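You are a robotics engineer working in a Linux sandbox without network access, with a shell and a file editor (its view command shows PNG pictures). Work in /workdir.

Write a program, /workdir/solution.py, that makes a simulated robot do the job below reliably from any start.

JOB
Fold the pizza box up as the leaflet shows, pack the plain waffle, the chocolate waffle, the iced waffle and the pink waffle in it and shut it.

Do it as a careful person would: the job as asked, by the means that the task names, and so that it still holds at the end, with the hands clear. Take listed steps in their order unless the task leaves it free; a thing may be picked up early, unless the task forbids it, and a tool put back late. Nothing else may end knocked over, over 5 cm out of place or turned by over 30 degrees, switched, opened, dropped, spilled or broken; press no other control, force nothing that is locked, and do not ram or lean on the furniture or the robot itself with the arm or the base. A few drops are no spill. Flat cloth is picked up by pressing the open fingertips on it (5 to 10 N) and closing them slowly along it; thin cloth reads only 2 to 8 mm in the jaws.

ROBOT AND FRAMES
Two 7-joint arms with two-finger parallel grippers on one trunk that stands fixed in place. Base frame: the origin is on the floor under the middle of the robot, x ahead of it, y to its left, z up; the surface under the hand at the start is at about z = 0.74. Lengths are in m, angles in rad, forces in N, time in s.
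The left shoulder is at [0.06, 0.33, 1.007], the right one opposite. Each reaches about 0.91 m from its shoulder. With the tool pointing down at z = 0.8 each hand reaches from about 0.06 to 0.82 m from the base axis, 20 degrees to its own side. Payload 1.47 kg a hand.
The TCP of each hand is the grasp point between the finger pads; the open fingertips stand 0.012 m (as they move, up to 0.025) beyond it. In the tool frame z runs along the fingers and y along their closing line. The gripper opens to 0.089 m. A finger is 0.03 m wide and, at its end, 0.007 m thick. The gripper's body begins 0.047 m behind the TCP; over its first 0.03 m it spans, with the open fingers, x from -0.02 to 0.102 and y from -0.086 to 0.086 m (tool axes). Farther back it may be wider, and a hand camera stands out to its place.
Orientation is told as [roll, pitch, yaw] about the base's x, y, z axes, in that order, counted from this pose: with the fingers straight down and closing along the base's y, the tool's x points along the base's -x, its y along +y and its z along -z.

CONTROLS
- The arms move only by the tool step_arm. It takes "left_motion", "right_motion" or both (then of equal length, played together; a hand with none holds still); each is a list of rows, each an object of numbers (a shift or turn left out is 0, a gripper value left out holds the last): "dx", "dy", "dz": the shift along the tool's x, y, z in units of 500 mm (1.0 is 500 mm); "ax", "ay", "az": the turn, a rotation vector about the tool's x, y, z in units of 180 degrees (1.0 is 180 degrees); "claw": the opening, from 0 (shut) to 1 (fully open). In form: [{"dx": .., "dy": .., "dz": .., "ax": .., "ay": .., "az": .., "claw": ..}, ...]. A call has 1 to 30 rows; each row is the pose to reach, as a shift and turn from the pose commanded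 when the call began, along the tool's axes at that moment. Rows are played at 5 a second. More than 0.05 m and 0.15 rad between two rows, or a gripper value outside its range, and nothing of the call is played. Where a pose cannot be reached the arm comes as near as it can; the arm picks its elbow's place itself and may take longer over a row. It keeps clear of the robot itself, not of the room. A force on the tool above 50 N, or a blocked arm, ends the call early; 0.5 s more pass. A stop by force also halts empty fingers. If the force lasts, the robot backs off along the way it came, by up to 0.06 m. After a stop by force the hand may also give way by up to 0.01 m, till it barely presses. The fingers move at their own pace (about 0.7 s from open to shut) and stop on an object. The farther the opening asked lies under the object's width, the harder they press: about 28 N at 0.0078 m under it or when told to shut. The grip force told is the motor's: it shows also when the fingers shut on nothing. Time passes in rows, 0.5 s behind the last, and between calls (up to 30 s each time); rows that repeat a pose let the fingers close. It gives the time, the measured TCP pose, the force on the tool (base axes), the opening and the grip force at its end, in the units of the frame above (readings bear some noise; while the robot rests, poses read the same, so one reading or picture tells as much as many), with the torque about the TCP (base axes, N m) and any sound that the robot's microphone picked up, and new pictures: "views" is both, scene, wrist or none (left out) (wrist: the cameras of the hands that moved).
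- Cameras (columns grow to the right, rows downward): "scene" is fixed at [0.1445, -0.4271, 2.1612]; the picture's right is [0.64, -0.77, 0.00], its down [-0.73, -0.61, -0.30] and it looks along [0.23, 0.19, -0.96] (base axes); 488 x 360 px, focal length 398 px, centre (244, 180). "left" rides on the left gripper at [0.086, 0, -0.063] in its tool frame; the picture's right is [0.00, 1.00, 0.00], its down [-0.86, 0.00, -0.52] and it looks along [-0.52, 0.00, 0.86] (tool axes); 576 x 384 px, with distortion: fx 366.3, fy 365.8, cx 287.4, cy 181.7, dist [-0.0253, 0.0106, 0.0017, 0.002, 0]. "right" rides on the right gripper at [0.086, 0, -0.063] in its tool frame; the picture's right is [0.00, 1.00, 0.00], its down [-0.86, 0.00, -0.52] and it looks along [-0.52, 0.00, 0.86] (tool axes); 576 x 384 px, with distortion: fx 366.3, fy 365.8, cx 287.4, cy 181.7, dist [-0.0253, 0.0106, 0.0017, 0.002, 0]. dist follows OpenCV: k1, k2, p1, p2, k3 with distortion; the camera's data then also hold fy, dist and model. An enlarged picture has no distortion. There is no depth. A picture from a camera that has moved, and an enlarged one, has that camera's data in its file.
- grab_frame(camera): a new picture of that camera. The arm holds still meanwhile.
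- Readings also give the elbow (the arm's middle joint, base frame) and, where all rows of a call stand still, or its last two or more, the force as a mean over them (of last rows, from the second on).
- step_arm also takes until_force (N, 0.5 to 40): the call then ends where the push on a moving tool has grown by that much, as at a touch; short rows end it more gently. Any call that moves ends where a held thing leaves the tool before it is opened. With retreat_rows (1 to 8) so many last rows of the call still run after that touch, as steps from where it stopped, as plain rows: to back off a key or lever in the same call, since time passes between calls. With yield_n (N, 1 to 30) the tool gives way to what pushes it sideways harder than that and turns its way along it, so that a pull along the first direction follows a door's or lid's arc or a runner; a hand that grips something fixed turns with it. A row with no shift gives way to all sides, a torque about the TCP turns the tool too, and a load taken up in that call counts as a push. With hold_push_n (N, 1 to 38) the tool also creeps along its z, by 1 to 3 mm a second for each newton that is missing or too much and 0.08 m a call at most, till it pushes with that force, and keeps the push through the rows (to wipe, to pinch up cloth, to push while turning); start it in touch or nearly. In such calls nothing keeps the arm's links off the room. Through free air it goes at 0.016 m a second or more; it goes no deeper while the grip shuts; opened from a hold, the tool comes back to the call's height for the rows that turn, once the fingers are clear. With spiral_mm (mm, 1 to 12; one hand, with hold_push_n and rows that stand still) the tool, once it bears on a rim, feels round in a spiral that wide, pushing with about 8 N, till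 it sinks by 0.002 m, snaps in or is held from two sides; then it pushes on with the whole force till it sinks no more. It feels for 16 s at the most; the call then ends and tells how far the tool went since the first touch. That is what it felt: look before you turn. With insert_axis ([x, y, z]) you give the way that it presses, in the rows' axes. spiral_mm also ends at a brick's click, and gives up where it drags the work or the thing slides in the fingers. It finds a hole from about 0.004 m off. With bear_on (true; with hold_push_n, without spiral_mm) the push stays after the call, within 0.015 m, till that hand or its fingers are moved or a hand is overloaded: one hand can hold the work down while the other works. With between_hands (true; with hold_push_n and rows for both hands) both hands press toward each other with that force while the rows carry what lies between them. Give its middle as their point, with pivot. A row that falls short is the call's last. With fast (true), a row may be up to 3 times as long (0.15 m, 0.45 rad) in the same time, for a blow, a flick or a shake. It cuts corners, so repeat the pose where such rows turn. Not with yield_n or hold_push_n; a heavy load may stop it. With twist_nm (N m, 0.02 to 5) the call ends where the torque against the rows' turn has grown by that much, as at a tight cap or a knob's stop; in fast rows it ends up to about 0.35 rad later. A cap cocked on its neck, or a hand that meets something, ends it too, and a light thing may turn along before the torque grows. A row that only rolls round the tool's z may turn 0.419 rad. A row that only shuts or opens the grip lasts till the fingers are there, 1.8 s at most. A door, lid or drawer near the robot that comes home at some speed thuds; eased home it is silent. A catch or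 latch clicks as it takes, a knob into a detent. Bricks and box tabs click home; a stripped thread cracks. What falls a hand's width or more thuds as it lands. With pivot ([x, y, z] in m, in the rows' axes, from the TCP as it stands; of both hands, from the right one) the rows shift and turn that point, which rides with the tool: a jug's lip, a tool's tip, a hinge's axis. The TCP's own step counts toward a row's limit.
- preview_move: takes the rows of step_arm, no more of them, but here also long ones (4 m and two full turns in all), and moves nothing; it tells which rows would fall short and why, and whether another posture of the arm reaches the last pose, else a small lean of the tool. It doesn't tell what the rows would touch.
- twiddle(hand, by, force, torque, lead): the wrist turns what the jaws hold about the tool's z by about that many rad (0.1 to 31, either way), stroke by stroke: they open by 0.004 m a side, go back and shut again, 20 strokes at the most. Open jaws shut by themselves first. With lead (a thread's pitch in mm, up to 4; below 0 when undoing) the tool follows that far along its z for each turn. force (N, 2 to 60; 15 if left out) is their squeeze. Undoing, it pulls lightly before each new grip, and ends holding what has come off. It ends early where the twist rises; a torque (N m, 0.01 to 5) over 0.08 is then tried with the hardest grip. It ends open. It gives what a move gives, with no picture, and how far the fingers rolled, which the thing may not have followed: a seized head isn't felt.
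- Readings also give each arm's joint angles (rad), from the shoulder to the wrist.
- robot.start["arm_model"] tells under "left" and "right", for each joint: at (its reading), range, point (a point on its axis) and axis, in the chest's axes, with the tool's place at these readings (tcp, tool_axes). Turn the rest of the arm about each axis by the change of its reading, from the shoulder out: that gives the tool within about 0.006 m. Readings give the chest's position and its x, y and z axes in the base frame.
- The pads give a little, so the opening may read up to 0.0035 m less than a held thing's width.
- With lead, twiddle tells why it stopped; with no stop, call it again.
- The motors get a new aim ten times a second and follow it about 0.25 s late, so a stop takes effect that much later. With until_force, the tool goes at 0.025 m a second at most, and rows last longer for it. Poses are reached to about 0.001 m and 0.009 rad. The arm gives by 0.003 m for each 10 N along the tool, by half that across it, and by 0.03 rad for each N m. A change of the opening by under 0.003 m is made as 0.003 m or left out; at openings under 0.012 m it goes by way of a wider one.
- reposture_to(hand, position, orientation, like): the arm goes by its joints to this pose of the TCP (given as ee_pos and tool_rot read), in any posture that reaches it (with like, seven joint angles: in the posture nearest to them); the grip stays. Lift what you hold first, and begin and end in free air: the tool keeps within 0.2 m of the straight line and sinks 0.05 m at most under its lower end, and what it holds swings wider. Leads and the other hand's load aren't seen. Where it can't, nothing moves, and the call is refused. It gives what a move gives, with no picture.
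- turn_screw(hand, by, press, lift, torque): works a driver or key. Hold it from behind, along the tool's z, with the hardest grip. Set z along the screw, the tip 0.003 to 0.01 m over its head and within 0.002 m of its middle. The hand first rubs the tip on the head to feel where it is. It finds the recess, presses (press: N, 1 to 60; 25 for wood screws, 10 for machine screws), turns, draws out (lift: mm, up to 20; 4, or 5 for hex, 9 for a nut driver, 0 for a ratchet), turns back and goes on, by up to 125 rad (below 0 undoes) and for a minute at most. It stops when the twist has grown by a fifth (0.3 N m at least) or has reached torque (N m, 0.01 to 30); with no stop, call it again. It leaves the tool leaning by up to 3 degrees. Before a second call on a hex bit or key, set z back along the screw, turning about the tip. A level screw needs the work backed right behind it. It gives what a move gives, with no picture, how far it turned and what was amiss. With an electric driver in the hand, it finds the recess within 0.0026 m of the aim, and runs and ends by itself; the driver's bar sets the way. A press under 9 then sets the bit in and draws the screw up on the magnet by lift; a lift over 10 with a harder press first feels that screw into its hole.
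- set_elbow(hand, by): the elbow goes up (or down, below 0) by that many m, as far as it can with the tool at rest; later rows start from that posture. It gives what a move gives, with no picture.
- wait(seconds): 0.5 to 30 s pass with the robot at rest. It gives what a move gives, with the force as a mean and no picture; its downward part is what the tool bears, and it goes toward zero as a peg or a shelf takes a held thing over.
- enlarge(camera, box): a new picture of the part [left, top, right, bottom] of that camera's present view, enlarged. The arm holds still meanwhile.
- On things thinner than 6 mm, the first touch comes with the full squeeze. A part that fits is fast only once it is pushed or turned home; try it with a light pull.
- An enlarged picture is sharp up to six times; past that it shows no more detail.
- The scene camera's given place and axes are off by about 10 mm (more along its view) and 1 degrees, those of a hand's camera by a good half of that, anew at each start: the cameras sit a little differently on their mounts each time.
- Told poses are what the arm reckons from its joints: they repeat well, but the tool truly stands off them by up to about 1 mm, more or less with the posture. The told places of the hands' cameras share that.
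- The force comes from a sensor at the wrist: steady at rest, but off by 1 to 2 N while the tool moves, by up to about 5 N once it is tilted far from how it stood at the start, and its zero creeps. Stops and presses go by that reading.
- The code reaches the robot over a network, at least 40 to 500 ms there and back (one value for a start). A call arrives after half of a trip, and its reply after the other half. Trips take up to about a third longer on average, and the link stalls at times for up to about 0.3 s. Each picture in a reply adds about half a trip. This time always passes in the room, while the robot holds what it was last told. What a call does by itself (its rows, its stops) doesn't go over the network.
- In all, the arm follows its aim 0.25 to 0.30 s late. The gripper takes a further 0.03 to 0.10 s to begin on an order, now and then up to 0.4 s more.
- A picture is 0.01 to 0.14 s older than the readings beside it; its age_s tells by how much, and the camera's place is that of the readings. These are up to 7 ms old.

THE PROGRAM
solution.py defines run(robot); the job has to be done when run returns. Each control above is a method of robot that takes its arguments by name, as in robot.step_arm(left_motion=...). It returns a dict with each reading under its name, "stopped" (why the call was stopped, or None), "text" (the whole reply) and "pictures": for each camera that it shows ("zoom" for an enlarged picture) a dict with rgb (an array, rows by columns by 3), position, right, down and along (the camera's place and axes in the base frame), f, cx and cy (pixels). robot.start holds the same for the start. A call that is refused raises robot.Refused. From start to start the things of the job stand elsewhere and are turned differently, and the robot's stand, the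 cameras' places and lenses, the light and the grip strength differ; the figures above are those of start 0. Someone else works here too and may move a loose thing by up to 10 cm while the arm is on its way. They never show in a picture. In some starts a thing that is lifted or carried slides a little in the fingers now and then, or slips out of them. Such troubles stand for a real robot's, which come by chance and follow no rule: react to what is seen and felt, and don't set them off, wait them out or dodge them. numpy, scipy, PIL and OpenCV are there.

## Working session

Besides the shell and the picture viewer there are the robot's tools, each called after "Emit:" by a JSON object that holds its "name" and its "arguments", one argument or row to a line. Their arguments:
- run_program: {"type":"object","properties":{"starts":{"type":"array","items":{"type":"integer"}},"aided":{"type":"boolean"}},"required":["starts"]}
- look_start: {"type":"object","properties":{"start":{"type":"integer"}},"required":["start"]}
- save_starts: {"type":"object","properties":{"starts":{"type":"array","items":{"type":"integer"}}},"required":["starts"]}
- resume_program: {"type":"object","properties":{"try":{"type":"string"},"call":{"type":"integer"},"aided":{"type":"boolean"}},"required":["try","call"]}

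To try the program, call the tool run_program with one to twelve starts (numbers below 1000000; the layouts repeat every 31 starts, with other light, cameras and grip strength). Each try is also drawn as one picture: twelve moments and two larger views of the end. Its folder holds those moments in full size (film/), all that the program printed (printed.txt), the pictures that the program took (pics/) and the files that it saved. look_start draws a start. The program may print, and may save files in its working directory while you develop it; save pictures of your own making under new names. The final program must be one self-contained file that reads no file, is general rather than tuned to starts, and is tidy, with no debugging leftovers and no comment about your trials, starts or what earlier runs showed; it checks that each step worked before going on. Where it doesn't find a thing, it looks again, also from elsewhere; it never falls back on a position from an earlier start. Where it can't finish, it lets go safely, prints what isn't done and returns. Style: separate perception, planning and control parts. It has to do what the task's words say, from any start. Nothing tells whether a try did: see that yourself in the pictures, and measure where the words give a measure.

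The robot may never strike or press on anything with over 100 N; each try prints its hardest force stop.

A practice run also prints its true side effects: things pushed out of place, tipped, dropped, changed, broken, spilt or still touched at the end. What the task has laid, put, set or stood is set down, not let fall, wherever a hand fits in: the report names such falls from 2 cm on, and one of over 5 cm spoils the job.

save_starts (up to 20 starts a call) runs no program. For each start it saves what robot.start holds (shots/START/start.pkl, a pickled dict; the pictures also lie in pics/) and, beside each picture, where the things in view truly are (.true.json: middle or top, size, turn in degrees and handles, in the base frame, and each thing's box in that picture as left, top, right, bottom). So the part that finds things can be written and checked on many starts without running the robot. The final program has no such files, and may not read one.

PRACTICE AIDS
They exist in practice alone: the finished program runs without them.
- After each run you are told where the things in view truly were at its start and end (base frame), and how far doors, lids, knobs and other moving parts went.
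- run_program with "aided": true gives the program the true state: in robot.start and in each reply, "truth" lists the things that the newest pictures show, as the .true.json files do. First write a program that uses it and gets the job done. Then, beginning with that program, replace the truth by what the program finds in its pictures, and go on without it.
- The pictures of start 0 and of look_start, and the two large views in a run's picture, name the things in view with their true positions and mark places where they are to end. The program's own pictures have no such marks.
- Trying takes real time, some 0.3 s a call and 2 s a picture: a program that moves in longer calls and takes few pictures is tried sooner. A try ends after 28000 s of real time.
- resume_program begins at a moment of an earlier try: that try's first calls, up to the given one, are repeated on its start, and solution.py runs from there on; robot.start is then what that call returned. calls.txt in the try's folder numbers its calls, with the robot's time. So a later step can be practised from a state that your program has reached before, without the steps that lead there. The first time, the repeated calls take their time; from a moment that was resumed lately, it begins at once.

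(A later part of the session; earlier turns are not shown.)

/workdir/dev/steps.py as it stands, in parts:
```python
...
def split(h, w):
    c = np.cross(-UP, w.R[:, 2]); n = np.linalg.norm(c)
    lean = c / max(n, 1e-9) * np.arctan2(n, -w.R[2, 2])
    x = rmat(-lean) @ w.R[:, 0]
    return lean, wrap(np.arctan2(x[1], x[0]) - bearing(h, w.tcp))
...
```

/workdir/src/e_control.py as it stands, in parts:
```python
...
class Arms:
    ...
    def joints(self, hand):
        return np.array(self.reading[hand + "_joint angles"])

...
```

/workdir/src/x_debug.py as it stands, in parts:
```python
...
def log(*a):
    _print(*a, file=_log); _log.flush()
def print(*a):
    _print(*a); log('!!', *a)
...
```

```bash
cd /workdir; python3 - <<'E'
import re,glob
for run in sorted(glob.glob('runs/068*')):
    J={int(l.split()[0]):l.rstrip() for l in open(run+'/joints.txt')}
    L=open(run+'/log.txt').read().splitlines()
    for i,l in enumerate(L):
        if l.startswith('  play') and re.search('side|wing|flap|front wall',l):
            n=int(re.search(r'#(\d+)',L[i+1]).group(1)); bl='blocked' in L[i+1]
            a=J[n].split('|'); print(run[-7:],l[7:30],'BLOCK' if bl else 'ok   ',re.sub(r'gap.*F','',a[1]),'|',re.sub(r'\] \[.*F',']',a[2]), '| before',re.search(r'F.*',J[n-1].split('|')[1]).group(0))
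E
```

```text
_start0 near side form 0 margin ok     [514, -158, 764] [0.3, 0.9, 0.5, 1.5, 0.4, 0.7, -0.1]  [13, -6, 24]  |  [350, -124, 764] [-18, 6, 3] | before F [0, 0, 26] 
_start0 far side form 0 margin  ok     [426, -164, 764] [0.5, 0.7, 0.5, 2.1, 0.4, -0.2, 0.8]  [-12, -4, 26]  |  [593, -139, 764] [19, 7, 0] | before F [0, 0, 25] 
_start0 front wall form 0 margi ok     [367, -15, 765] [1.2, 0.3, -0.3, 2.3, 0.2, 0.5, -0.5]  [-4, 15, 0]  |  [474, -298, 764] [5, -11, 29] | before F [1, 0, 0] 
_start0 flap form 0 margin [19. ok     [461, -343, 765] [0.8, 1.1, 0.3, 1.1, -0.3, 0.5, 1.5]  [-4, 14, 25]  |  [530, -528, 765] [8, -20, 1] | before F [2, 1, 24] 
_start0 near wing form 0 margin BLOCK  [458, -337, 765] [0.8, 1.1, 0.3, 1.3, -0.3, 0.2, 1.5]  [0, 1, 1]  |  [330, -428, 765] [-1, -1, 0] | before F [2, 0, 25] 
_start0 near wing form 0 margin BLOCK  [458, -337, 765] [0.8, 1.1, 0.3, 1.3, -0.3, 0.2, 1.5]  [0, 2, 2]  |  [331, -429, 764] [-1, 0, 1] | before F [2, 2, 26] 
_start0 near wing form 0 margin BLOCK  [493, -358, 766] [0.8, 1.2, 0.3, 1.0, -0.3, 0.3, 1.4]  [0, 1, 1]  |  [365, -448, 765] [0, 0, 1] | before F [2, -1, 26] 
_start0 near wing form 0 margin BLOCK  [492, -357, 766] [0.8, 1.2, 0.3, 1.1, -0.3, 0.3, 1.4]  [0, 1, 2]  |  [366, -449, 764] [0, 0, 1] | before F [2, 0, 24] 
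_start0 near wing form 0 margin BLOCK  [493, -356, 765] [0.8, 1.2, 0.3, 1.1, -0.2, 0.3, 1.4]  [0, 1, 2]  |  [366, -449, 765] [0, 0, 1] | before F [0, 2, 27] 
start21 near side form 0 margin ok     [504, -51, 764] [1.1, 0.6, -0.5, 2.0, 1.4, 0.8, -0.5]  [14, -1, 26]  |  [339, -89, 764] [-19, -2, 0] | before F [-1, -1, 27] 
start21 far side form 0 margin  ok     [504, -52, 764] [1.0, 0.6, -0.5, 2.0, 1.4, 0.8, -0.5]  [-13, -2, 27]  |  [668, -88, 765] [18, -1, 4] | before F [0, -1, 26] 
start21 front wall form 0 margi ok     [501, 111, 765] [0.5, 0.4, -0.0, 2.2, 0.1, 0.6, -1.2]  [0, 17, 2]  |  [503, -194, 764] [0, -13, 31] | before F [0, -1, 0] 
start21 flap form 0 margin [22. ok     [525, -288, 765] [0.9, 1.1, 0.0, 1.1, 0.3, 0.6, 0.9]  [-3, 14, 25]  |  [572, -480, 765] [5, -20, 2] | before F [0, 0, 24] 
start21 near wing form 0 margin BLOCK  [523, -282, 766] [0.8, 1.0, 0.2, 1.3, 0.5, 0.3, 0.6]  [-1, 1, 2]  |  [386, -360, 765] [0, 0, 0] | before F [0, 0, 25] 
start21 near wing form 0 margin BLOCK  [525, -284, 766] [0.8, 1.0, 0.2, 1.3, 0.5, 0.3, 0.7]  [-1, 0, 1]  |  [387, -359, 764] [0, 0, 0] | before F [-1, 1, 26] 
start21 near wing form 0 margin BLOCK  [554, -265, 766] [0.7, 1.0, 0.2, 1.3, 0.5, 0.3, 0.6]  [-1, 1, 2]  |  [418, -340, 765] [0, 0, 0] | before F [0, 1, 26] 
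start21 near wing form 0 margin BLOCK  [556, -265, 766] [0.7, 1.0, 0.2, 1.3, 0.5, 0.3, 0.6]  [-1, 0, 1]  |  [419, -340, 765] [-1, 0, 4] | before F [0, 1, 26] 
start21 near wing form 0 margin BLOCK  [557, -264, 766] [0.7, 1.0, 0.2, 1.3, 0.4, 0.3, 0.6]  [-1, 1, 2]  |  [419, -341, 765] [0, 0, 0] | before F [0, 0, 26] 
_start6 near side form 0 margin ok     [562, -216, 764] [0.4, 1.0, 0.4, 1.3, 0.3, 0.5, 0.3]  [13, -1, 24]  |  [396, -248, 764] [-19, 1, 1] | before F [0, 0, 26] 
_start6 near side form 0 margin ok     [562, -217, 764] [0.4, 1.0, 0.4, 1.3, 0.3, 0.5, 0.3]  [13, 0, 24]  |  [396, -252, 763] [-20, 0, 1] | before F [0, 1, 27] 
_start6 far side form 0 margin  ok     [562, -218, 764] [0.4, 1.0, 0.4, 1.3, 0.3, 0.5, 0.4]  [-13, 0, 26]  |  [726, -259, 765] [18, -1, 2] | before F [0, 1, 26] 
_start6 front wall form 0 margi ok     [378, -80, 765] [0.5, 0.5, 0.4, 2.0, -0.4, 0.6, 0.2]  [-11, 14, 0]  |  [552, -328, 764] [7, -10, 28] | before F [0, 0, 0] 
_start6 flap form 3 margin [4.6 ok     [505, -373, 769] [0.7, 1.4, 0.6, 0.9, 0.4, 0.3, -1.3]  [1, 12, 25]  |  [506, -573, 764] [0, -20, 0] | before F [-1, 1, 26] 
_start6 near wing form 2 margin BLOCK  [504, -369, 770] [0.7, 1.3, 0.6, 1.0, 0.4, 0.3, -1.3]  [0, 0, 1]  |  [352, -408, 764] [0, 0, 0] | before F [-2, 2, 27] 
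_start6 near wing form 2 margin BLOCK  [505, -368, 770] [0.7, 1.3, 0.6, 1.0, 0.4, 0.3, -1.3]  [-2, 0, 1]  |  [352, -409, 764] [-1, 0, 0] | before F [-1, 0, 28] 
_start6 near wing form 2 margin BLOCK  [506, -368, 770] [0.6, 1.3, 0.6, 1.0, 0.4, 0.3, -1.3]  [-1, 0, 2]  |  [353, -409, 763] [-1, 0, 0] | before F [-2, 1, 29] 
_start6 near wing form 2 margin BLOCK  [506, -368, 770] [0.6, 1.3, 0.6, 1.0, 0.3, 0.3, -1.2]  [-1, 0, 2]  |  [354, -410, 764] [0, 0, 0] | before F [-2, 3, 30] 
_start6 near wing form 2 margin BLOCK  [506, -369, 770] [0.6, 1.3, 0.6, 1.0, 0.3, 0.3, -1.2]  [-1, 0, 2]  |  [355, -412, 764] [-1, 0, 0] | before F [-1, 0, 28] 
_start9 near side form 0 margin BLOCK  [604, -186, 766] [0.4, 1.1, 0.4, 1.3, 0.3, 0.5, 0.4]  [-1, 0, 3]  |  [443, -237, 765] [0, 0, 0] | before F [0, 0, 28] 
_start9 near side form 0 margin BLOCK  [605, -187, 766] [0.4, 1.1, 0.4, 1.3, 0.3, 0.5, 0.4]  [-2, 0, 4]  |  [444, -239, 764] [0, 0, 0] | before F [-2, 0, 29] 
_start9 near side form 0 margin BLOCK  [554, -180, 765] [0.4, 0.9, 0.4, 1.5, 0.4, 0.4, 0.3]  [-1, 1, 3]  |  [392, -224, 764] [0, 0, 0] | before F [2, -1, 26] 
_start9 near side form 0 margin ok     [554, -180, 764] [0.4, 0.9, 0.4, 1.5, 0.4, 0.4, 0.3]  [12, 1, 28]  |  [392, -225, 764] [-18, -1, 0] | before F [-2, 1, 29] 
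_start9 far side form 0 margin  ok     [555, -180, 764] [0.4, 0.9, 0.4, 1.5, 0.4, 0.4, 0.3]  [-13, -1, 27]  |  [721, -210, 764] [19, 0, 2] | before F [0, -1, 27] 
_start9 front wall form 0 margi ok     [517, 160, 764] [0.7, 0.4, -0.3, 2.2, 0.3, 0.6, -1.4]  [-1, 16, 1]  |  [519, -143, 764] [0, -13, 30] | before F [0, 0, 0] 
_start9 front wall form 0 margi ok     [516, 156, 766] [0.8, 0.4, -0.5, 2.2, 0.4, 0.6, -1.5]  [-1, 7, 1]  |  [518, -144, 764] [0, -12, 29] | before F [0, 0, 0] 
_start9 front wall form 0 margi ok     [518, 199, 766] [0.5, 0.4, -0.2, 2.2, 0.2, 0.6, -1.5]  [-1, 5, 1]  |  [519, -102, 764] [1, -11, 30] | before F [0, 0, 0] 
_start9 front wall form 0 margi ok     [518, 200, 766] [0.3, 0.4, -0.0, 2.2, 0.1, 0.5, -1.4]  [-1, 4, 1]  |  [518, -102, 764] [0, -11, 30] | before F [0, 0, 0] 
_start9 front wall form 0 margi ok     [516, 201, 765] [0.1, 0.4, 0.2, 2.2, -0.1, 0.5, -1.3]  [-1, 5, 1]  |  [518, -100, 764] [0, -11, 32] | before F [0, 0, 0] 
```

```bash
cd /workdir; sed -n '/== 4/,$p' runs/068_start9/log.txt | cut -c1-170 | sed 's/fB=-.. nB=-..//' | head -50; grep -B8 -A3 'slipped' runs/068_start6/log.txt | cut -c1-170
```

```text
== 4 call 161 t=341 fF=84 nF=85 
  #163 fit left [519.  -59.8   0.3] agr 0.66 doubt 0.4 err [0.  2.2 0.3]
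  #165 press right 36 [ 1.2  0.3 27. ]
  #166 fit left [518.9 -59.8   0.3] agr 0.76 doubt 0.3 err [-0.1  2.2  0.3]
  play front wall form 0 margin [29.]
    #169 [-0. 18.  2.] [-1. 16.  1.] [  0. -13.  30.] [ 0.1 -2.2 -0.3] fF=84 nF=85 
    #170 [ 0. 15. 12.] [-1. 14. 11.] [  0. -11.  29.] [ 0.1 -2.2 -0.3] fF=84 nF=85  WT=20 IW=34
    #172 [ 0.  3. -2.] [-0.  0.  0.] [ 1. -2. 28.] [ 0.1 -2.2 -0.3] fF=84 nF=85  WT=5 IW=12
    #173 [0. 3. 2.] [-1. -0.  1.] [ 0. -2. 28.] [ 0.1 -2.2 -0.3] fF=84 nF=85  WT=5 IW=12
    #174 [ 0.  9. 20.] [-1. -0.  1.] [ 0. -5. 29.] [ 0.1 -2.2 -0.3] fF=84 nF=85  WT=5 IW=12
    #175 [-0.  0. 13.] [-0.  0.  0.] [ 1. -0. 28.] [ 0.1 -2.2 -0.3] fF=84 nF=85  WT=5 IW=12
    #176 [ 0. -6.  1.] [-0. -0.  2.] [ 1.  4. 27.] [ 0.1 -2.2 -0.3] fF=84 nF=85  WT=5 IW=12
    #177 [  0. -23.  -6.] [ 0. -1.  2.] [-1. 11. 29.] [ 0.1 -4.2 -0.3] fF=84 nF=85  WT=5 IW=12
    #179 [ 0.  0. 20.] [ 0.  0. -0.] [-1. -3. 30.] [-0.9 -4.2 -0.3] fF=84 nF=85  WT=5 IW=12
  #184 fit left [518.5 -61.8   0.2] agr 0.49 doubt 1.0 err [0.5 2.2 0.2]
  took front wall False 15 | fF=84 nF=85 
  #186 fit left [518.8 -61.1   0.2] agr 0.54 doubt 1.1 err [0.8 2.9 0.2]
  #188 press right 36 [ 1.1 -0.  26.9]
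  #189 fit left [518.3 -56.7   0.3] agr 0.63 doubt 0.5 err [0.3 7.3 0.3]
  play front wall form 0 margin [29.]
    #192 [-0. 18.  2.] [-1.  7.  1.] [  0. -12.  29.] [-0.3 -7.3 -0.3] fF=84 nF=85  WT=6 IW=13
    #193 [-0. 15. 12.] [1. 5. 2.] [  0. -10.  29.] [-0.3 -6.3 -0.3] fF=84 nF=85  FW=10 WT=17 IW=29
!! trying again: the edge of the front wall slipped off the finger
   #198 jump
  #200 fit right [518.1 -61.7   0.3] agr 0.66 doubt 0.5 err [0.1 1.3 0.3]
  slide [518.1 -61.7   0.3] [521. -20.   0.] pinch
  #203 press right 0 [-0.5 -0.3  0.1]
  #210 fit right [519.5 -19.8   0.1] agr 0.67 doubt 0.7 err [0.5 1.2 0.1]
  #212 fit left [519.9 -18.9  -0.1] agr 0.54 doubt 1.0 err [ 0.9  2.1 -0.1]
  #214 press right 36 [ 0.1  0.6 29.7]
  #215 fit left [519.3 -12.9   0.1] agr 0.62 doubt 0.4 err [0.3 8.1 0.1]
  play front wall form 0 margin [29.]
    #218 [ 0. 18.  2.] [-1.  5.  1.] [  1. -11.  30.] [-0.3 -8.1 -0.1] fF=84 nF=85  WT=6 IW=14
    #219 [ 0. 15. 12.] [1. 4. 1.] [-0. -8. 31.] [-0.3 -8.1 -0.1] fF=84 nF=85  FW=10 WT=17 IW=29
!! trying again: the edge of the front wall slipped off the finger
  #225 fit right [519.3 -18.8   0. ] agr 0.64 doubt 0.6 err [0.3 1.2 0. ]
  #227 fit left [519.2 -18.4   0.1] agr 0.50 doubt 1.1 err [0.2 1.6 0.1]
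  #229 press right 36 [ 1.   0.5 29.9]
  #230 fit left [519.  -12.2   0.1] agr 0.65 doubt 0.5 err [0.  7.8 0.1]
  play front wall form 0 margin [29.]
    #233 [ 0. 18.  2.] [-1.  4.  1.] [  0. -11.  30.] [-0.  -7.8 -0.1] fF=84 nF=85  WT=6 IW=14
    #234 [-0. 15. 12.] [1. 5. 2.] [ 0. -9. 30.] [-0.  -7.8 -0.1] fF=84 nF=85  FW=10 WT=17 IW=29
!! trying again: the edge of the front wall slipped off the finger
  #240 fit right [519.2 -17.8   0.1] agr 0.64 doubt 0.5 err [0.2 1.2 0.1]
  #242 fit left [519.1 -18.   -0. ] agr 0.55 doubt 0.9 err [ 0.1  1.  -0. ]
  #244 press right 36 [ 0.9  1.4 29.8]
  #245 fit left [518.6 -11.1   0.1] agr 0.62 doubt 0.5 err [-0.4  7.9  0.1]
  play front wall form 0 margin [29.]
    #248 [ 0. 18.  2.] [-1.  5.  1.] [  0. -11.  32.] [ 0.4 -7.9 -0.1] fF=84 nF=85  WT=6 IW=13
    #249 [ 0. 15. 12.] [1. 4. 1.] [ 1. -7. 31.] [ 0.4 -7.9 -0.1] fF=84 nF=85  FW=10 WT=17 IW=29
   #38 note: stopped in row 5 (right hand): the held thing left the tool; the commanded pose is now the measured one
  #42 fit right [ 561.  -275.4   -1.6] agr 0.83 doubt 0.4 err [0.9 2.6 0.4]
  #44 fit right [ 561.1 -276.2   -1.5] agr 0.73 doubt 0.5 err [1.  1.9 0.5]
  #46 press left 30 [ 0.7 -0.2 26.2]
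  #47 fit right [ 561.1 -277.2   -1.5] agr 0.69 doubt 0.6 err [1.  0.8 0.5]
  play near side form 0 margin [14.]
    #50 [-20.  -0.   2.] [-19.   0.   1.] [13. -0. 24.] [-0.  -0.8  0.5] 
    #51 [-19.  -0.   9.] [ 0. -0. -0.] [ 8.  2. 26.] [-2.  -1.9  0.5] nS=4
!! trying again: the edge of the near side slipped off the finger
  #57 fit right [ 560.7 -276.5   -1.4] agr 0.80 doubt 0.5 err [ 0.7  2.5 -0.4]
  #59 fit right [ 560.7 -276.9   -1.4] agr 0.72 doubt 0.5 err [ 0.6  2.1 -0.4]
  #61 press left 30 [ 0.6  0.3 26.7]
```

```bash
cd /workdir; ls; ls runs | tail -20; wc -l src/*.py; cat b.sh mk.sh last.sh
```

```text
__pycache__
b.sh
dev
last.sh
mk.sh
pics
runs
shots
solution.py
src
start0
tmp
058_start21
059_start21
060_start21
061_start21
062_start34
062_start37
062_start40
063_start21
063_start9
064_start9
065_start9
066_start9
067_start0
067_start21
067_start6
067_start9
068_start0
068_start21
068_start6
068_start9
  153 src/a_geometry.py
   99 src/b_model.py
  347 src/c_perception.py
  547 src/d_planning.py
  201 src/e_control.py
  328 src/f_job.py
   29 src/t_survey.py
   96 src/x_debug.py
 1800 total
#!/bin/bash
# usage: b.sh [python statements appended]
cd /workdir; cat src/[a-f]_*.py src/x_debug.py > solution.py; for a in "$@"; do echo "$a" >> solution.py; done; python3 -m py_compile solution.py
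#!/bin/bash
cd /workdir; cat "$@" > solution.py; python3 -m py_compile solution.py
#!/bin/bash
cd /workdir; R=$(ls -d runs/* | tail -1); echo $R $(date +%T); cut -c1-${1:-300} $R/log.txt; tail -5 $R/printed.txt | cut -c1-300
```

```bash
cd /workdir; cat src/a_geometry.py src/b_model.py
```

```text
"""Folds the pizza box as its leaflet shows, packs the four waffles in it and shuts it.

Lengths are in mm and angles in degrees, except where the robot itself is addressed.
The box's frame lies on the table under the middle of its base: v points to the front wall,
u across it (away from the robot). The parts: geometry, perception, planning, control, job.
"""
import itertools
import re
from contextlib import suppress
from dataclasses import dataclass, field, replace

import cv2
import numpy as np
from scipy import ndimage
from scipy.spatial.transform import Rotation

# ======================================================================== geometry

U, V, UP = np.eye(3)
ZERO = np.zeros(3)
TABLE_Z = 740.0
HANDS = ("left", "right")
OTHER = {"left": "right", "right": "left"}
SIDE = {"left": 1, "right": -1}
FULL_GAP = 88.8
FINGERS_DOWN = np.diag([-1.0, 1.0, -1.0])


class Trouble(Exception):
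    """A step did not go as it should."""


def vec(*values):
    return np.array(values, float)


def unit(vector):
    return np.asarray(vector, float) / np.linalg.norm(vector)


def heading(angle):
    """The plane unit vector at that angle."""
    return vec(np.cos(np.radians(angle)), np.sin(np.radians(angle)))


def angle_of(vector):
    return np.degrees(np.arctan2(vector[1], vector[0]))


def wrap(angle, period=360.0):
    return (angle + period / 2) % period - period / 2


def turn_by(rotation_vector):
    return Rotation.from_rotvec(rotation_vector, degrees=True).as_matrix()


def turn_of(matrix):
    return Rotation.from_matrix(matrix).as_rotvec(degrees=True)


def tool_axes(along, camera_side):
    """Axes of a tool whose fingers point `along` and whose camera stands out to `camera_side`."""
    z = unit(along)
    x = unit(camera_side - z * (camera_side @ z))
    return np.column_stack([x, np.cross(z, x), z])


def leaning(lean, toward, camera_side):
    """Axes of a downward tool whose body leans by `lean` to the level direction `toward`."""
    return tool_axes(-UP - np.tan(np.radians(lean)) * toward, camera_side)


def fingertip(gap):
    """How far the fingertips stand beyond the tool's centre point at that opening."""
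    return np.sqrt(55.0 ** 2 - (gap / 2 - 9.0) ** 2) - 29.3


@dataclass(frozen=True)
class Way:
    """A hand's aim: the tool's point `tip` (tool axes) is at `point` and bears `force` (N) there."""
    point: np.ndarray
    axes: np.ndarray
    tip: np.ndarray = field(default_factory=ZERO.copy)
    gap: float = 0.0
    force: np.ndarray = field(default_factory=ZERO.copy)

    @property
    def tcp(self):
        return self.point - self.axes @ self.tip

    def but(self, **changes):
        return replace(self, **changes)

    def shifted(self, shift):
        return self.but(point=self.point + shift)

    def lifted(self, height):
        return self.but(point=self.point + UP * height, force=ZERO)

    def about(self, tip):
        return self.but(point=self.point + self.axes @ (tip - self.tip), tip=tip)

    def toward(self, goal, share):
        here = self.about(goal.tip)
        return Way(here.point + (goal.point - here.point) * share,
                   here.axes @ turn_by(turn_of(here.axes.T @ goal.axes) * share), goal.tip,
                   here.gap + (goal.gap - here.gap) * share, here.force + (goal.force - here.force) * share)


@dataclass(frozen=True)
class Frame:
    """A place and a turn on the table."""
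    x: float
    y: float
    turn: float

    @property
    def origin(self):
        return vec(self.x, self.y, TABLE_Z)

    @property
    def axes(self):
        cos, sin = heading(self.turn)
        return np.array([[cos, -sin, 0], [sin, cos, 0], [0, 0, 1]])

    def outer(self, points):
        return points @ self.axes.T + self.origin

    def inner(self, points):
        return (points - self.origin) @ self.axes

    def carry(self, way):
        """The same way, told in the robot's frame."""
        return way.but(point=self.outer(way.point), axes=self.axes @ way.axes, force=self.axes @ way.force)

    def place(self, inner):
        """A frame that is given within this one, told in the robot's frame."""
        return Frame(*self.outer(vec(inner.x, inner.y, 0))[:2], self.turn + inner.turn)

    def within(self, outer):
        """This frame, told within another."""
        return Frame(*outer.inner(self.origin)[:2], self.turn - outer.turn)

    def toward(self, goal, share):
        return Frame(self.x + (goal.x - self.x) * share, self.y + (goal.y - self.y) * share,
                     self.turn + wrap(goal.turn - self.turn) * share)

    def apart(self, other):
        """The distance and the angle between two frames."""
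        return np.hypot(self.x - other.x, self.y - other.y), abs(wrap(self.turn - other.turn))


# The blank, as it lies flat: creases and cut edges.
CARD = 3.0
HALF_WIDTH, HALF_LENGTH, WALL = 101.5, 106.6, 48.2
EAR_CREASE = 103.0
WALL_TOP, INNER_WALL = 6.7, 44.6
LID_HALF_WIDTH, LID_LENGTH, WING = 97.2, 202.8, 39.7
INNER_CREASE = HALF_LENGTH + WALL + WALL_TOP
LID_CREASE = -HALF_LENGTH - WALL
FLAP_CREASE = LID_CREASE - LID_LENGTH

# A waffle's frame has u across it and v along it, toward the end that bears no topping.
WAFFLES = ("plain", "chocolate", "iced", "pink")
WAFFLE_WIDTH, WAFFLE_LENGTH, WAFFLE_HEIGHT = 52.0, 78.0, 19.0
BOARD_WIDTH, BOARD_LENGTH, BOARD_HEIGHT = 185.0, 270.0, 8.0


@dataclass(frozen=True)
class Panel:
    """A piece of the blank: what it hangs on, a point of that crease, the way out from it, its outline."""
    parent: str
    crease: tuple
    outward: np.ndarray
    outline: list


def _panels():
    def mirrored(half):
        return half + [(-u, v) for u, v in reversed(half)]

    def strip(half_width, start, end):
        return mirrored([(half_width, start), (half_width, end)])

    inner_end = INNER_CREASE + INNER_WALL
    panels = {
        "base": Panel("", (0, 0), V, strip(HALF_WIDTH, -HALF_LENGTH, HALF_LENGTH)),
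        "front wall": Panel("base", (0, HALF_LENGTH), V, strip(HALF_WIDTH, HALF_LENGTH, HALF_LENGTH + WALL)),
        "wall top": Panel("front wall", (0, HALF_LENGTH + WALL), V, strip(99, HALF_LENGTH + WALL, INNER_CREASE)),
        "inner wall": Panel("wall top", (0, INNER_CREASE), V, mirrored(
            [(99, INNER_CREASE), (96, inner_end), (73, inner_end), (70, inner_end + 3), (41, inner_end + 3), (38, inner_end)])),
        "back wall": Panel("base", (0, -HALF_LENGTH), -V, strip(HALF_WIDTH, LID_CREASE, -HALF_LENGTH)),
        "lid": Panel("back wall", (0, LID_CREASE), -V, strip(LID_HALF_WIDTH, FLAP_CREASE, LID_CREASE)),
        "flap": Panel("lid", (0, FLAP_CREASE), -V, mirrored([(92, FLAP_CREASE), (80, FLAP_CREASE - 39)])),
    }
    rim = HALF_WIDTH + WALL
    for name, s in (("far", 1), ("near", -1)):
        def sided(outline):
            return [(s * u, v) for u, v in outline]

        panels[name + " side"] = Panel("base", (s * HALF_WIDTH, 0), s * U, sided(
            [(HALF_WIDTH, -EAR_CREASE), (rim, -EAR_CREASE), (rim, EAR_CREASE), (HALF_WIDTH, EAR_CREASE)]))
        for end, t, tip in ((" front ear", 1, 161.6), (" back ear", -1, 159.0)):
            panels[name + end] = Panel(name + " side", (0, t * EAR_CREASE), t * V, sided(
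                [(103, t * EAR_CREASE), (148, t * EAR_CREASE), (148, t * (tip - 20)), (138, t * tip), (103, t * tip)]))
        panels[name + " wing"] = Panel("lid", (s * LID_HALF_WIDTH, 0), s * U, sided(
            [(LID_HALF_WIDTH, -160), (109, -164.5), (119.5, -175.5), (LID_HALF_WIDTH + WING, -205.5),
             (LID_HALF_WIDTH + WING, -335), (LID_HALF_WIDTH, -350.8)]))
    return panels


PANELS = _panels()


def placements(folds):
    """Each panel's turn and shift from its flat place, for the given crease angles."""
    placed = {"": (np.eye(3), ZERO)}
    for name, panel in PANELS.items():
        turn, shift = placed[panel.parent]
        if folds.get(name):
            pivot = vec(*panel.crease, CARD / 2)
            own = turn_by(np.cross(panel.outward, UP) * folds[name])
            turn, shift = turn @ own, turn @ (pivot - own @ pivot) + shift
        placed[name] = turn, shift
    return placed


def at_height(outline, height):
    return np.column_stack([np.asarray(outline, float), np.full(len(outline), float(height))])


def rectangle(width, length, middle=0.0):
    return at_height([(a * width / 2, middle + b * length / 2) for a, b in ((1, 1), (-1, 1), (-1, -1), (1, -1))], 0)


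def faces(folds):
    """Both faces of every panel, as polygons in the box's frame."""
    placed = placements(folds)
    return [at_height(panel.outline, z) @ placed[name][0].T + placed[name][1] for name, panel in PANELS.items() for z in (0, CARD)]


def along_outline(outline, spacing):
    """Points along a polygon, clear of its corners, and the direction at each."""
    points, directions = [], []
    for start, end in zip(np.array(outline, float), np.roll(outline, -1, axis=0)):
        count = int(np.linalg.norm(end - start) // spacing)
        points += [start + (end - start) * (k + 0.5) / count for k in range(count)]
        directions += [unit(end - start)] * count
    return np.array(points), np.array(directions)
```

```bash
cd /workdir; cat src/e_control.py src/x_debug.py
```

```text
# ========================================================================= control

class Chain:
    """One arm's kinematics (m, rad), for working out how far it gives under a load."""
    JOINT_GIVE = vec(1.0, 0.86, 1.09, 1.29, 1.7, 1.2, 1.2) * 1e-3
    GREATEST_GIVE = 38.0

    def __init__(self, start, hand):
        model = start["arm_model"][hand]
        chest, origin = np.array(start["chest axes"]).T, np.array(start["chest position"])
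        self.zero = np.array(model["at"])
        self.lowest, self.highest = np.array(model["range"]).T
        self.points = np.array(model["point"]) @ chest.T + origin
        self.joint_axes = np.array([unit(axis) for axis in model["axis"]]) @ chest.T
        self.tcp = chest @ model["tcp"] + origin
        self.axes = Rotation.from_matrix(chest @ np.array(model["tool_axes"]).T).as_matrix()

    def forward(self, joints):
        """The tool's place and axes, and the Jacobian."""
        turns = Rotation.from_rotvec(self.joint_axes * (joints - self.zero)[:, None]).as_matrix()
        turn, shift = np.eye(3), ZERO
        points, axes = np.empty((7, 3)), np.empty((7, 3))
        for i in range(7):
            points[i], axes[i] = turn @ self.points[i] + shift, turn @ self.joint_axes[i]
            turn = turn @ turns[i]
            shift = points[i] - turn @ self.points[i]
        tcp = turn @ self.tcp + shift
        return tcp, turn @ self.axes, np.vstack([np.cross(axes, tcp - points).T, axes.T])

    def inverse(self, way, joints, rounds):
        """Joint angles near `joints` that reach the way, and the error that is left."""
        weights = vec(1, 1, 1, 0.3, 0.3, 0.3)
        for _ in range(rounds):
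            tcp, axes, jacobian = self.forward(joints)
            error = weights * np.r_[way.tcp / 1000 - tcp, np.radians(turn_of(way.axes @ axes.T))]
            jacobian = jacobian * weights[:, None]
            change = jacobian.T @ np.linalg.solve(jacobian @ jacobian.T + 1e-4 * np.eye(6), error)
            size = np.abs(change).max()
            joints = np.clip(joints + change * min(1, 0.3 / (size + 1e-9)), self.lowest + 0.02, self.highest - 0.02)
            if size < 1e-4:
                break
        return joints, np.linalg.norm(error)

    def easy_posture(self, way):
        """A posture for the way with the elbow up and the wrist far from its stops."""
        seeds = [vec(first, 0.2, third, 1.4, 0, 1.2, last) for last in (-2, 0, 2) for first, third in ((0.5, 0), (0, 0.6))]
        found = [self.inverse(way, seed, 60) for seed in seeds]
        return min(found, key=lambda f: 1000 * f[1] + 0.3 * (abs(f[0][2]) + abs(f[0][4])) + 3 * max(0, abs(f[0][6]) - 2.5))[0]

    def aim(self, way, joints):
        """What to command so that the tool, bearing the way's force, ends up on the way.

        An aim that lies too far off would count as a blocked arm, so a stretched arm presses a little less.
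        """
        if not way.force.any():
            return way.tcp, way.axes
        jacobian = self.forward(self.inverse(way, joints, 6)[0])[2]
        torque = np.cross(way.axes @ way.tip / 1000, way.force)
        give = jacobian @ (self.JOINT_GIVE * (jacobian.T @ np.r_[way.force, torque]))
        along = way.axes[:, 2]
        shift = 1000 * give[:3] + 0.2 * way.force + 0.1 * along * (along @ way.force)
        share = min(1.0, self.GREATEST_GIVE / np.linalg.norm(shift))
        return way.tcp - share * shift, turn_by(-share * np.degrees(give[3:] + 0.029 * torque)) @ way.axes


class Arms:
    """Drives both hands along ways given in the robot's frame."""
    ROWS_A_CALL = 30
    TURN_A_ROW = 7.8
    HIGH = 220.0
    WOUND_UP = (1.7, 1.1, 1.7)

    def __init__(self, robot):
        self.robot = robot
        self.reading = robot.start
        self.heard = ""
        self.chain = {hand: Chain(robot.start, hand) for hand in HANDS}
        self.way = {hand: self.measured(hand) for hand in HANDS}
        self.sent = {hand: (way.tcp, way.axes) for hand, way in self.way.items()}

    def measured(self, hand):
        axes = Rotation.from_euler("xyz", self.reading[hand + "_tool_rot"]).as_matrix() @ FINGERS_DOWN
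        gap = float(np.clip(self.reading[hand + "_opening"] * 1000, 0, FULL_GAP))
        return Way(np.array(self.reading[hand + "_ee_pos"]) * 1000, axes, gap=gap)

    def force(self, hand):
        return np.array(self.reading.get(hand + "_mean force", self.reading[hand + "_ft_force"]))

    def squeeze(self, hand):
        return self.reading[hand + "_grasp_force"]

    def joints(self, hand):
        return np.array(self.reading[hand + "_joint angles"])

    def picture(self, camera):
        return self.robot.grab_frame(camera=camera)["pictures"][camera]

    def wait(self, seconds):
        self.reading = self.robot.wait(seconds=seconds)

    def jump(self, hand, way):
        """Goes by the joints, through free air, into an easy posture."""
        orientation = Rotation.from_matrix(way.axes @ FINGERS_DOWN).as_euler("xyz")
        self.reading = self.robot.reposture_to(hand=hand, position=(way.tcp / 1000).tolist(), orientation=orientation.tolist(),
                                               like=self.chain[hand].easy_posture(way).tolist())
        if self.reading["stopped"]:
            self._resume_from_here(hand)
            raise Trouble(f"the {hand} arm was stopped on its way")
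        self.way[hand] = way.but(gap=self.way[hand].gap)
        self.sent[hand] = way.tcp, way.axes

    def move(self, ways, step=45.0, push=6.0, rest=0, until_force=None):
        """Leads each hand through its list of ways, in rows of at most `step` mm and `push` N.

        With `until_force` it ends at a touch, and tells whether there was one.
        """
        rows = {hand: [] for hand in ways}
        for i in range(max(map(len, ways.values()))):
            legs = {hand: (self.way[hand], route[min(i, len(route) - 1)]) for hand, route in ways.items()}
            count = max(self._row_count(here, goal, step, push) for here, goal in legs.values())
            for hand, (here, goal) in legs.items():
                for k in range(count):
                    way = here.toward(goal, (k + 1) / count)
                    rows[hand].append((*self.chain[hand].aim(way, self.joints(hand)), way.gap))
                self.way[hand] = goal
        rows = {hand: poses + poses[-1:] * rest for hand, poses in rows.items()}
        while any(rows.values()):
            rows = self._play(rows, until_force)
            if rows is None:
                return True
        return False

    def travel(self, goals, height):
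        """Takes hands through free air, at least `height` over the table; an arm that ends high up unwinds its joints."""
        try:
            self.move({hand: route(hand, self.way[hand], goal, height) for hand, goal in goals.items()})
        except Trouble:
            if self.reading["stopped"]:
                raise
            self.move({hand: route(hand, self.way[hand], goal, 0) for hand, goal in goals.items()})
        for hand in goals:
            here, (tcp, axes) = self.measured(hand), self.sent[hand]
            if np.linalg.norm(here.tcp - tcp) > 2 or np.linalg.norm(turn_of(here.axes.T @ axes)) > 1:
                self._resume_from_here(hand)
            if here.tcp[2] > TABLE_Z + self.HIGH and np.any(np.abs(self.joints(hand)[[0, 2, 4]]) > self.WOUND_UP):
                with suppress(self.robot.Refused):
                    self.jump(hand, goals[hand])

    def _row_count(self, here, goal, step, push):
        return int(np.ceil(max(np.linalg.norm(goal.tcp - here.tcp) / step, np.linalg.norm(goal.point - here.about(goal.tip).point) / step,
                               np.linalg.norm(turn_of(here.axes.T @ goal.axes)) / self.TURN_A_ROW,
                               np.linalg.norm(goal.force - here.force) / push, 0.5) - 1e-6))

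    def _play(self, rows, until_force):
        """Plays one call's worth of rows; gives those that are left, or None after a wanted touch."""
        now = {hand: poses[:self.ROWS_A_CALL] for hand, poses in rows.items()}
        arguments = {hand + "_motion": [self._row(hand, *pose) for pose in poses] for hand, poses in now.items()}
        if until_force:
            arguments["until_force"] = until_force
        try:
            self.reading = self.robot.step_arm(**arguments)
        except self.robot.Refused as refusal:
            for hand in rows:
                self.way[hand] = Way(*self.sent[hand], gap=self.way[hand].gap)
            raise Trouble(f"a move was refused: {refusal}") from refusal
        text, stopped = self.reading["text"], self.reading["stopped"]
        self.heard += " ".join(line for line in text.splitlines() if line.startswith("heard"))
        shortfalls = np.array(re.findall(r"short by ([\d.]+) m and ([\d.]+) rad", text), float).reshape(-1, 2)
        if not stopped and np.all(shortfalls < (0.004, 0.03)):
            self.sent.update({hand: poses[-1][:2] for hand, poses in now.items()})
            return {hand: poses[self.ROWS_A_CALL:] for hand, poses in rows.items()}
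        if stopped and "left the tool" in text:
            return self._rest_of(rows)
        for hand in rows:
            self._resume_from_here(hand)
        if stopped and until_force:
            return None
        raise Trouble(f"a move fell short: {stopped or 'out of reach'}")

    def _row(self, hand, tcp, axes, gap):
        start, start_axes = self.sent[hand]
        values = np.r_[start_axes.T @ (tcp - start) / 500, turn_of(start_axes.T @ axes) / 180, np.clip(gap / FULL_GAP, 0, 1)]
        return dict(zip(("dx", "dy", "dz", "ax", "ay", "az", "claw"), values.tolist()))

    def _rest_of(self, rows):
        """The rows that a call had not yet played when something slid off a finger."""
        reached = 0
        for hand, poses in rows.items():
            here = self.measured(hand)
            self.sent[hand] = here.tcp, here.axes
            misses = [np.linalg.norm(tcp - here.tcp) + 3 * np.linalg.norm(turn_of(axes.T @ here.axes))
                      for tcp, axes, _ in poses[:self.ROWS_A_CALL]]
            reached = max(reached, int(np.argmin(misses)))
        return {hand: poses[reached:] for hand, poses in rows.items()}

    def _resume_from_here(self, hand):
        here = self.measured(hand)
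        self.way[hand] = here.but(gap=self.way[hand].gap)
        self.sent[hand] = here.tcp, here.axes




import pickle as _pickle, traceback as _tb, glob as _glob, os as _os, time as _time
_log = open('log.txt', 'w'); _print = print
def log(*a):
    _print(*a, file=_log); _log.flush()
def print(*a):
    _print(*a); log('!!', *a)
np.set_printoptions(precision=1, suppress=True, linewidth=200)
SHORT = {'left side': 'fS', 'right side': 'nS', 'left front ear': 'fF', 'right front ear': 'nF', 'left back ear': 'fB', 'right back ear': 'nB', 'front wall': 'FW', 'wall top': 'WT', 'inner wall': 'IW', 'back wall': 'BW', 'lid': 'LID', 'left lid wing': 'fW', 'right lid wing': 'nW', 'lid flap': 'FL'}
_jl = open('joints.txt', 'w')
def print_joints(n, name, r):
    if 'left_joint angles' in r and name != 'grab_frame':
        _print(n, name, round(r['time_s']), *[f"| {np.round(np.array(r[h + '_ee_pos']) * 1000).astype(int).tolist()} {np.round(r[h + '_joint angles'], 1).tolist()} gap {r[h + '_opening'] * 1000:.1f} sq {r[h + '_grasp_force']} F {np.round(r[h + '_ft_force']).astype(int).tolist()}" for h in HANDS], file=_jl); _jl.flush()
    if name == 'reposture_to' and n > 2: log(f'   #{n} jump')
class Spy:
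    def __init__(s, robot, n=0): s.robot, s.start, s.Refused, s.n, s.t, s.truth, s.last = robot, robot.start, robot.Refused, n, 0, {}, {}; s.fresh = set()
    def __getattr__(s, name):
        def call(**kw):
            s.n += 1
            r = getattr(s.robot, name)(**kw); s.t = r.get('time_s', s.t); s.last = r
            s.truth.update({t['name']: t for t in r.get('truth') or []}); s.fresh = {t['name'] for t in r.get('truth') or []}
            print_joints(s.n, name, r)
            for line in r['text'].splitlines():
                if re.search('reach|leant|heard|left the tool|stopp|blocked|slid|slip', line) and not ('until_force' in kw and 'reach' not in line and 'leant' not in line): log(f'   #{s.n} note:', line[:200])
            return r
        return call
    def angles(s):
        return ' '.join(f'{v}={s.truth["pizza box " + k]["now"]:.0f}' for k, v in SHORT.items() if 'pizza box ' + k in s.fresh and abs(s.truth['pizza box ' + k]['now']) > 1.5
                        and not (v in ('fS', 'nS', 'fF', 'nF', 'fB', 'nB', 'FW', 'WT', 'IW') and abs(s.truth['pizza box ' + k]['now'] - 89.5) < 4.6))
    def frame(s, name='pizza box'):
        if name not in s.truth: return None
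        b = s.truth[name]; return Frame(b['centre'][0] * 1000, b['centre'][1] * 1000, wrap(b['yaw'] - 180 * (name == 'pizza box')))
def _v(f): return vec(f.x, f.y, f.turn)
def _err(f, t, period=360): return '' if t is None else np.r_[t.inner(f.origin)[:2], wrap(f.turn - t.turn, period)]
_fit = fit_box
def fit_box(views, *a, **k):
    s = _fit(views, *a, **k)
    log(f'  #{SPY.n} fit', '+'.join(v.camera for v in views[:2]), _v(s.frame), f'agr {s.agreement:.2f} doubt {s.doubt:.1f} err', _err(s.frame, SPY.frame())); return s
_Job = Job
class Job(_Job):
    def save(s, tag):
        log(f'== {tag} call {SPY.n} t={SPY.t:.0f}', SPY.angles())
        if s.room: _pickle.dump(dict(tag=tag, n=SPY.n, mounts=s.mounts, folds=s.folds, box=_v(s.box), room={k: v for k, v in s.room.__dict__.items() if k != 'board'}, board=_v(s.room.board),
                          waffles={n: (_v(w.frame), w.floor) for n, w in s.waffles.items()}, way={h: w.__dict__ for h, w in s.arms.way.items()}, sent=s.arms.sent, pos=s.arms.reading['left_ee_pos'] + s.arms.reading['right_ee_pos']), open(f'state_{tag}.pkl', 'wb'))
    def fold(s, stage): s.save(stage); _Job.fold(s, stage)
    def pack(s): s.save(12); _Job.pack(s)
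    def shut(s): s.save(13); _Job.shut(s); s.save(14)
    def took(s, step, views):
        ok = _Job.took(s, step, views); log('  took', step.name, ok, getattr(s, 'angle', None), '|', SPY.angles()); return ok
    def slide(s, hold, frames):
        log('  slide', _v(frames[0]), _v(frames[-1]), 'pinch' if not hold.force.any() else 'press'); _Job.slide(s, hold, frames)
    def press(s, hand, grip):
        _Job.press(s, hand, grip); log(f'  #{SPY.n} press', hand, round(grip.force[2]), s.box.axes.T @ s.arms.force(hand))
    def play(s, step, grip=None):
        move = s.arms.move; stage = [f for f in s.arranger.stages if any(x is step for x in f)][0]
        log('  play', step.name, 'form', [x is step for x in stage].index(True), 'margin', s.arranger.margins(step, s.folds, Stands([s.box])))
        def spy(ways, *a, **k):
            r = move(ways, *a, **k)
            if k.get('push'):
                if VERBOSE: SPY.grab_frame(camera='scene')
                h = step.worker if step.worker in ways else OTHER[step.worker]; B = s.box.axes.T
                if VERBOSE or ways[h][-1].force.any(): log(f'    #{SPY.n}', np.round(B @ ways[h][-1].force), np.round(B @ s.arms.force(h)), np.round(B @ s.arms.force(OTHER[h])), _err(SPY.frame(), s.box) if SPY.frame() else '', SPY.angles())
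            return r
        s.arms.move = spy
        try: _Job.play(s, step, grip)
        finally: s.arms.move = move
    def spot(s, name, view, near, reach, floor=None):
        w = _Job.spot(s, name, view, near, reach, floor); t = SPY.truth.get(name + ' waffle', {})
        log(f'  #{SPY.n} spot', name, np.round(np.array(SCORES, float) * 100), *([_v(w.frame), w.floor, 'err', _err(w.frame, SPY.frame(name + ' waffle'), 180)] if w else []), t.get('centre'), t.get('tilt')); return w
    def take(s, name, carry):
        log('  take', name, carry.lean, carry.flip, carry.endwise, s.box.inner(carry.goal.frame.origin))
        g = _Job.take(s, name, carry); log('   gap', g.gap, s.arms.reading['left_opening'], s.arms.squeeze('left')); return g
VERBOSE = False; RESUME = TEST = None; UNTIL = 99
_run = run
def run(robot):
    global SPY
    SPY = Spy(robot)
    try:
        if not RESUME: return _run(SPY)
        st = _pickle.load(open(RESUME, 'rb')); SPY.n = st['n']
        SPY.start = {**_pickle.load(open('/workdir/shots/0/start.pkl', 'rb')), 'pictures': {}}
        job = Job(SPY); job.arms.reading = robot.start
        job.mounts.update(st['mounts']); job.folds = st['folds']; job.box = Frame(*st['box'])
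        job.room = Room.__new__(Room); job.room.__dict__.update(st['room']); job.room.board = Frame(*st['board'])
        job.arms.way = {h: Way(**w) for h, w in st['way'].items()}; job.arms.sent = st['sent']
        job.waffles = {n: Waffle(Frame(*f), z) for n, (f, z) in st.get('waffles', {}).items()}
        job.arranger = Arranger(job.room, [*FOLDING, PACKING, SHUTTING])
        if TEST: return TEST(job)
        for stage in range(st['tag'], min(UNTIL + 1, 12)): job.fold(stage)
        if st['tag'] <= 12 <= UNTIL: job.pack()
        if UNTIL >= 13: job.shut()
    except Exception:
        log(_tb.format_exc()[-900:])
    finally:
        log('end', SPY.t, SPY.angles())
```

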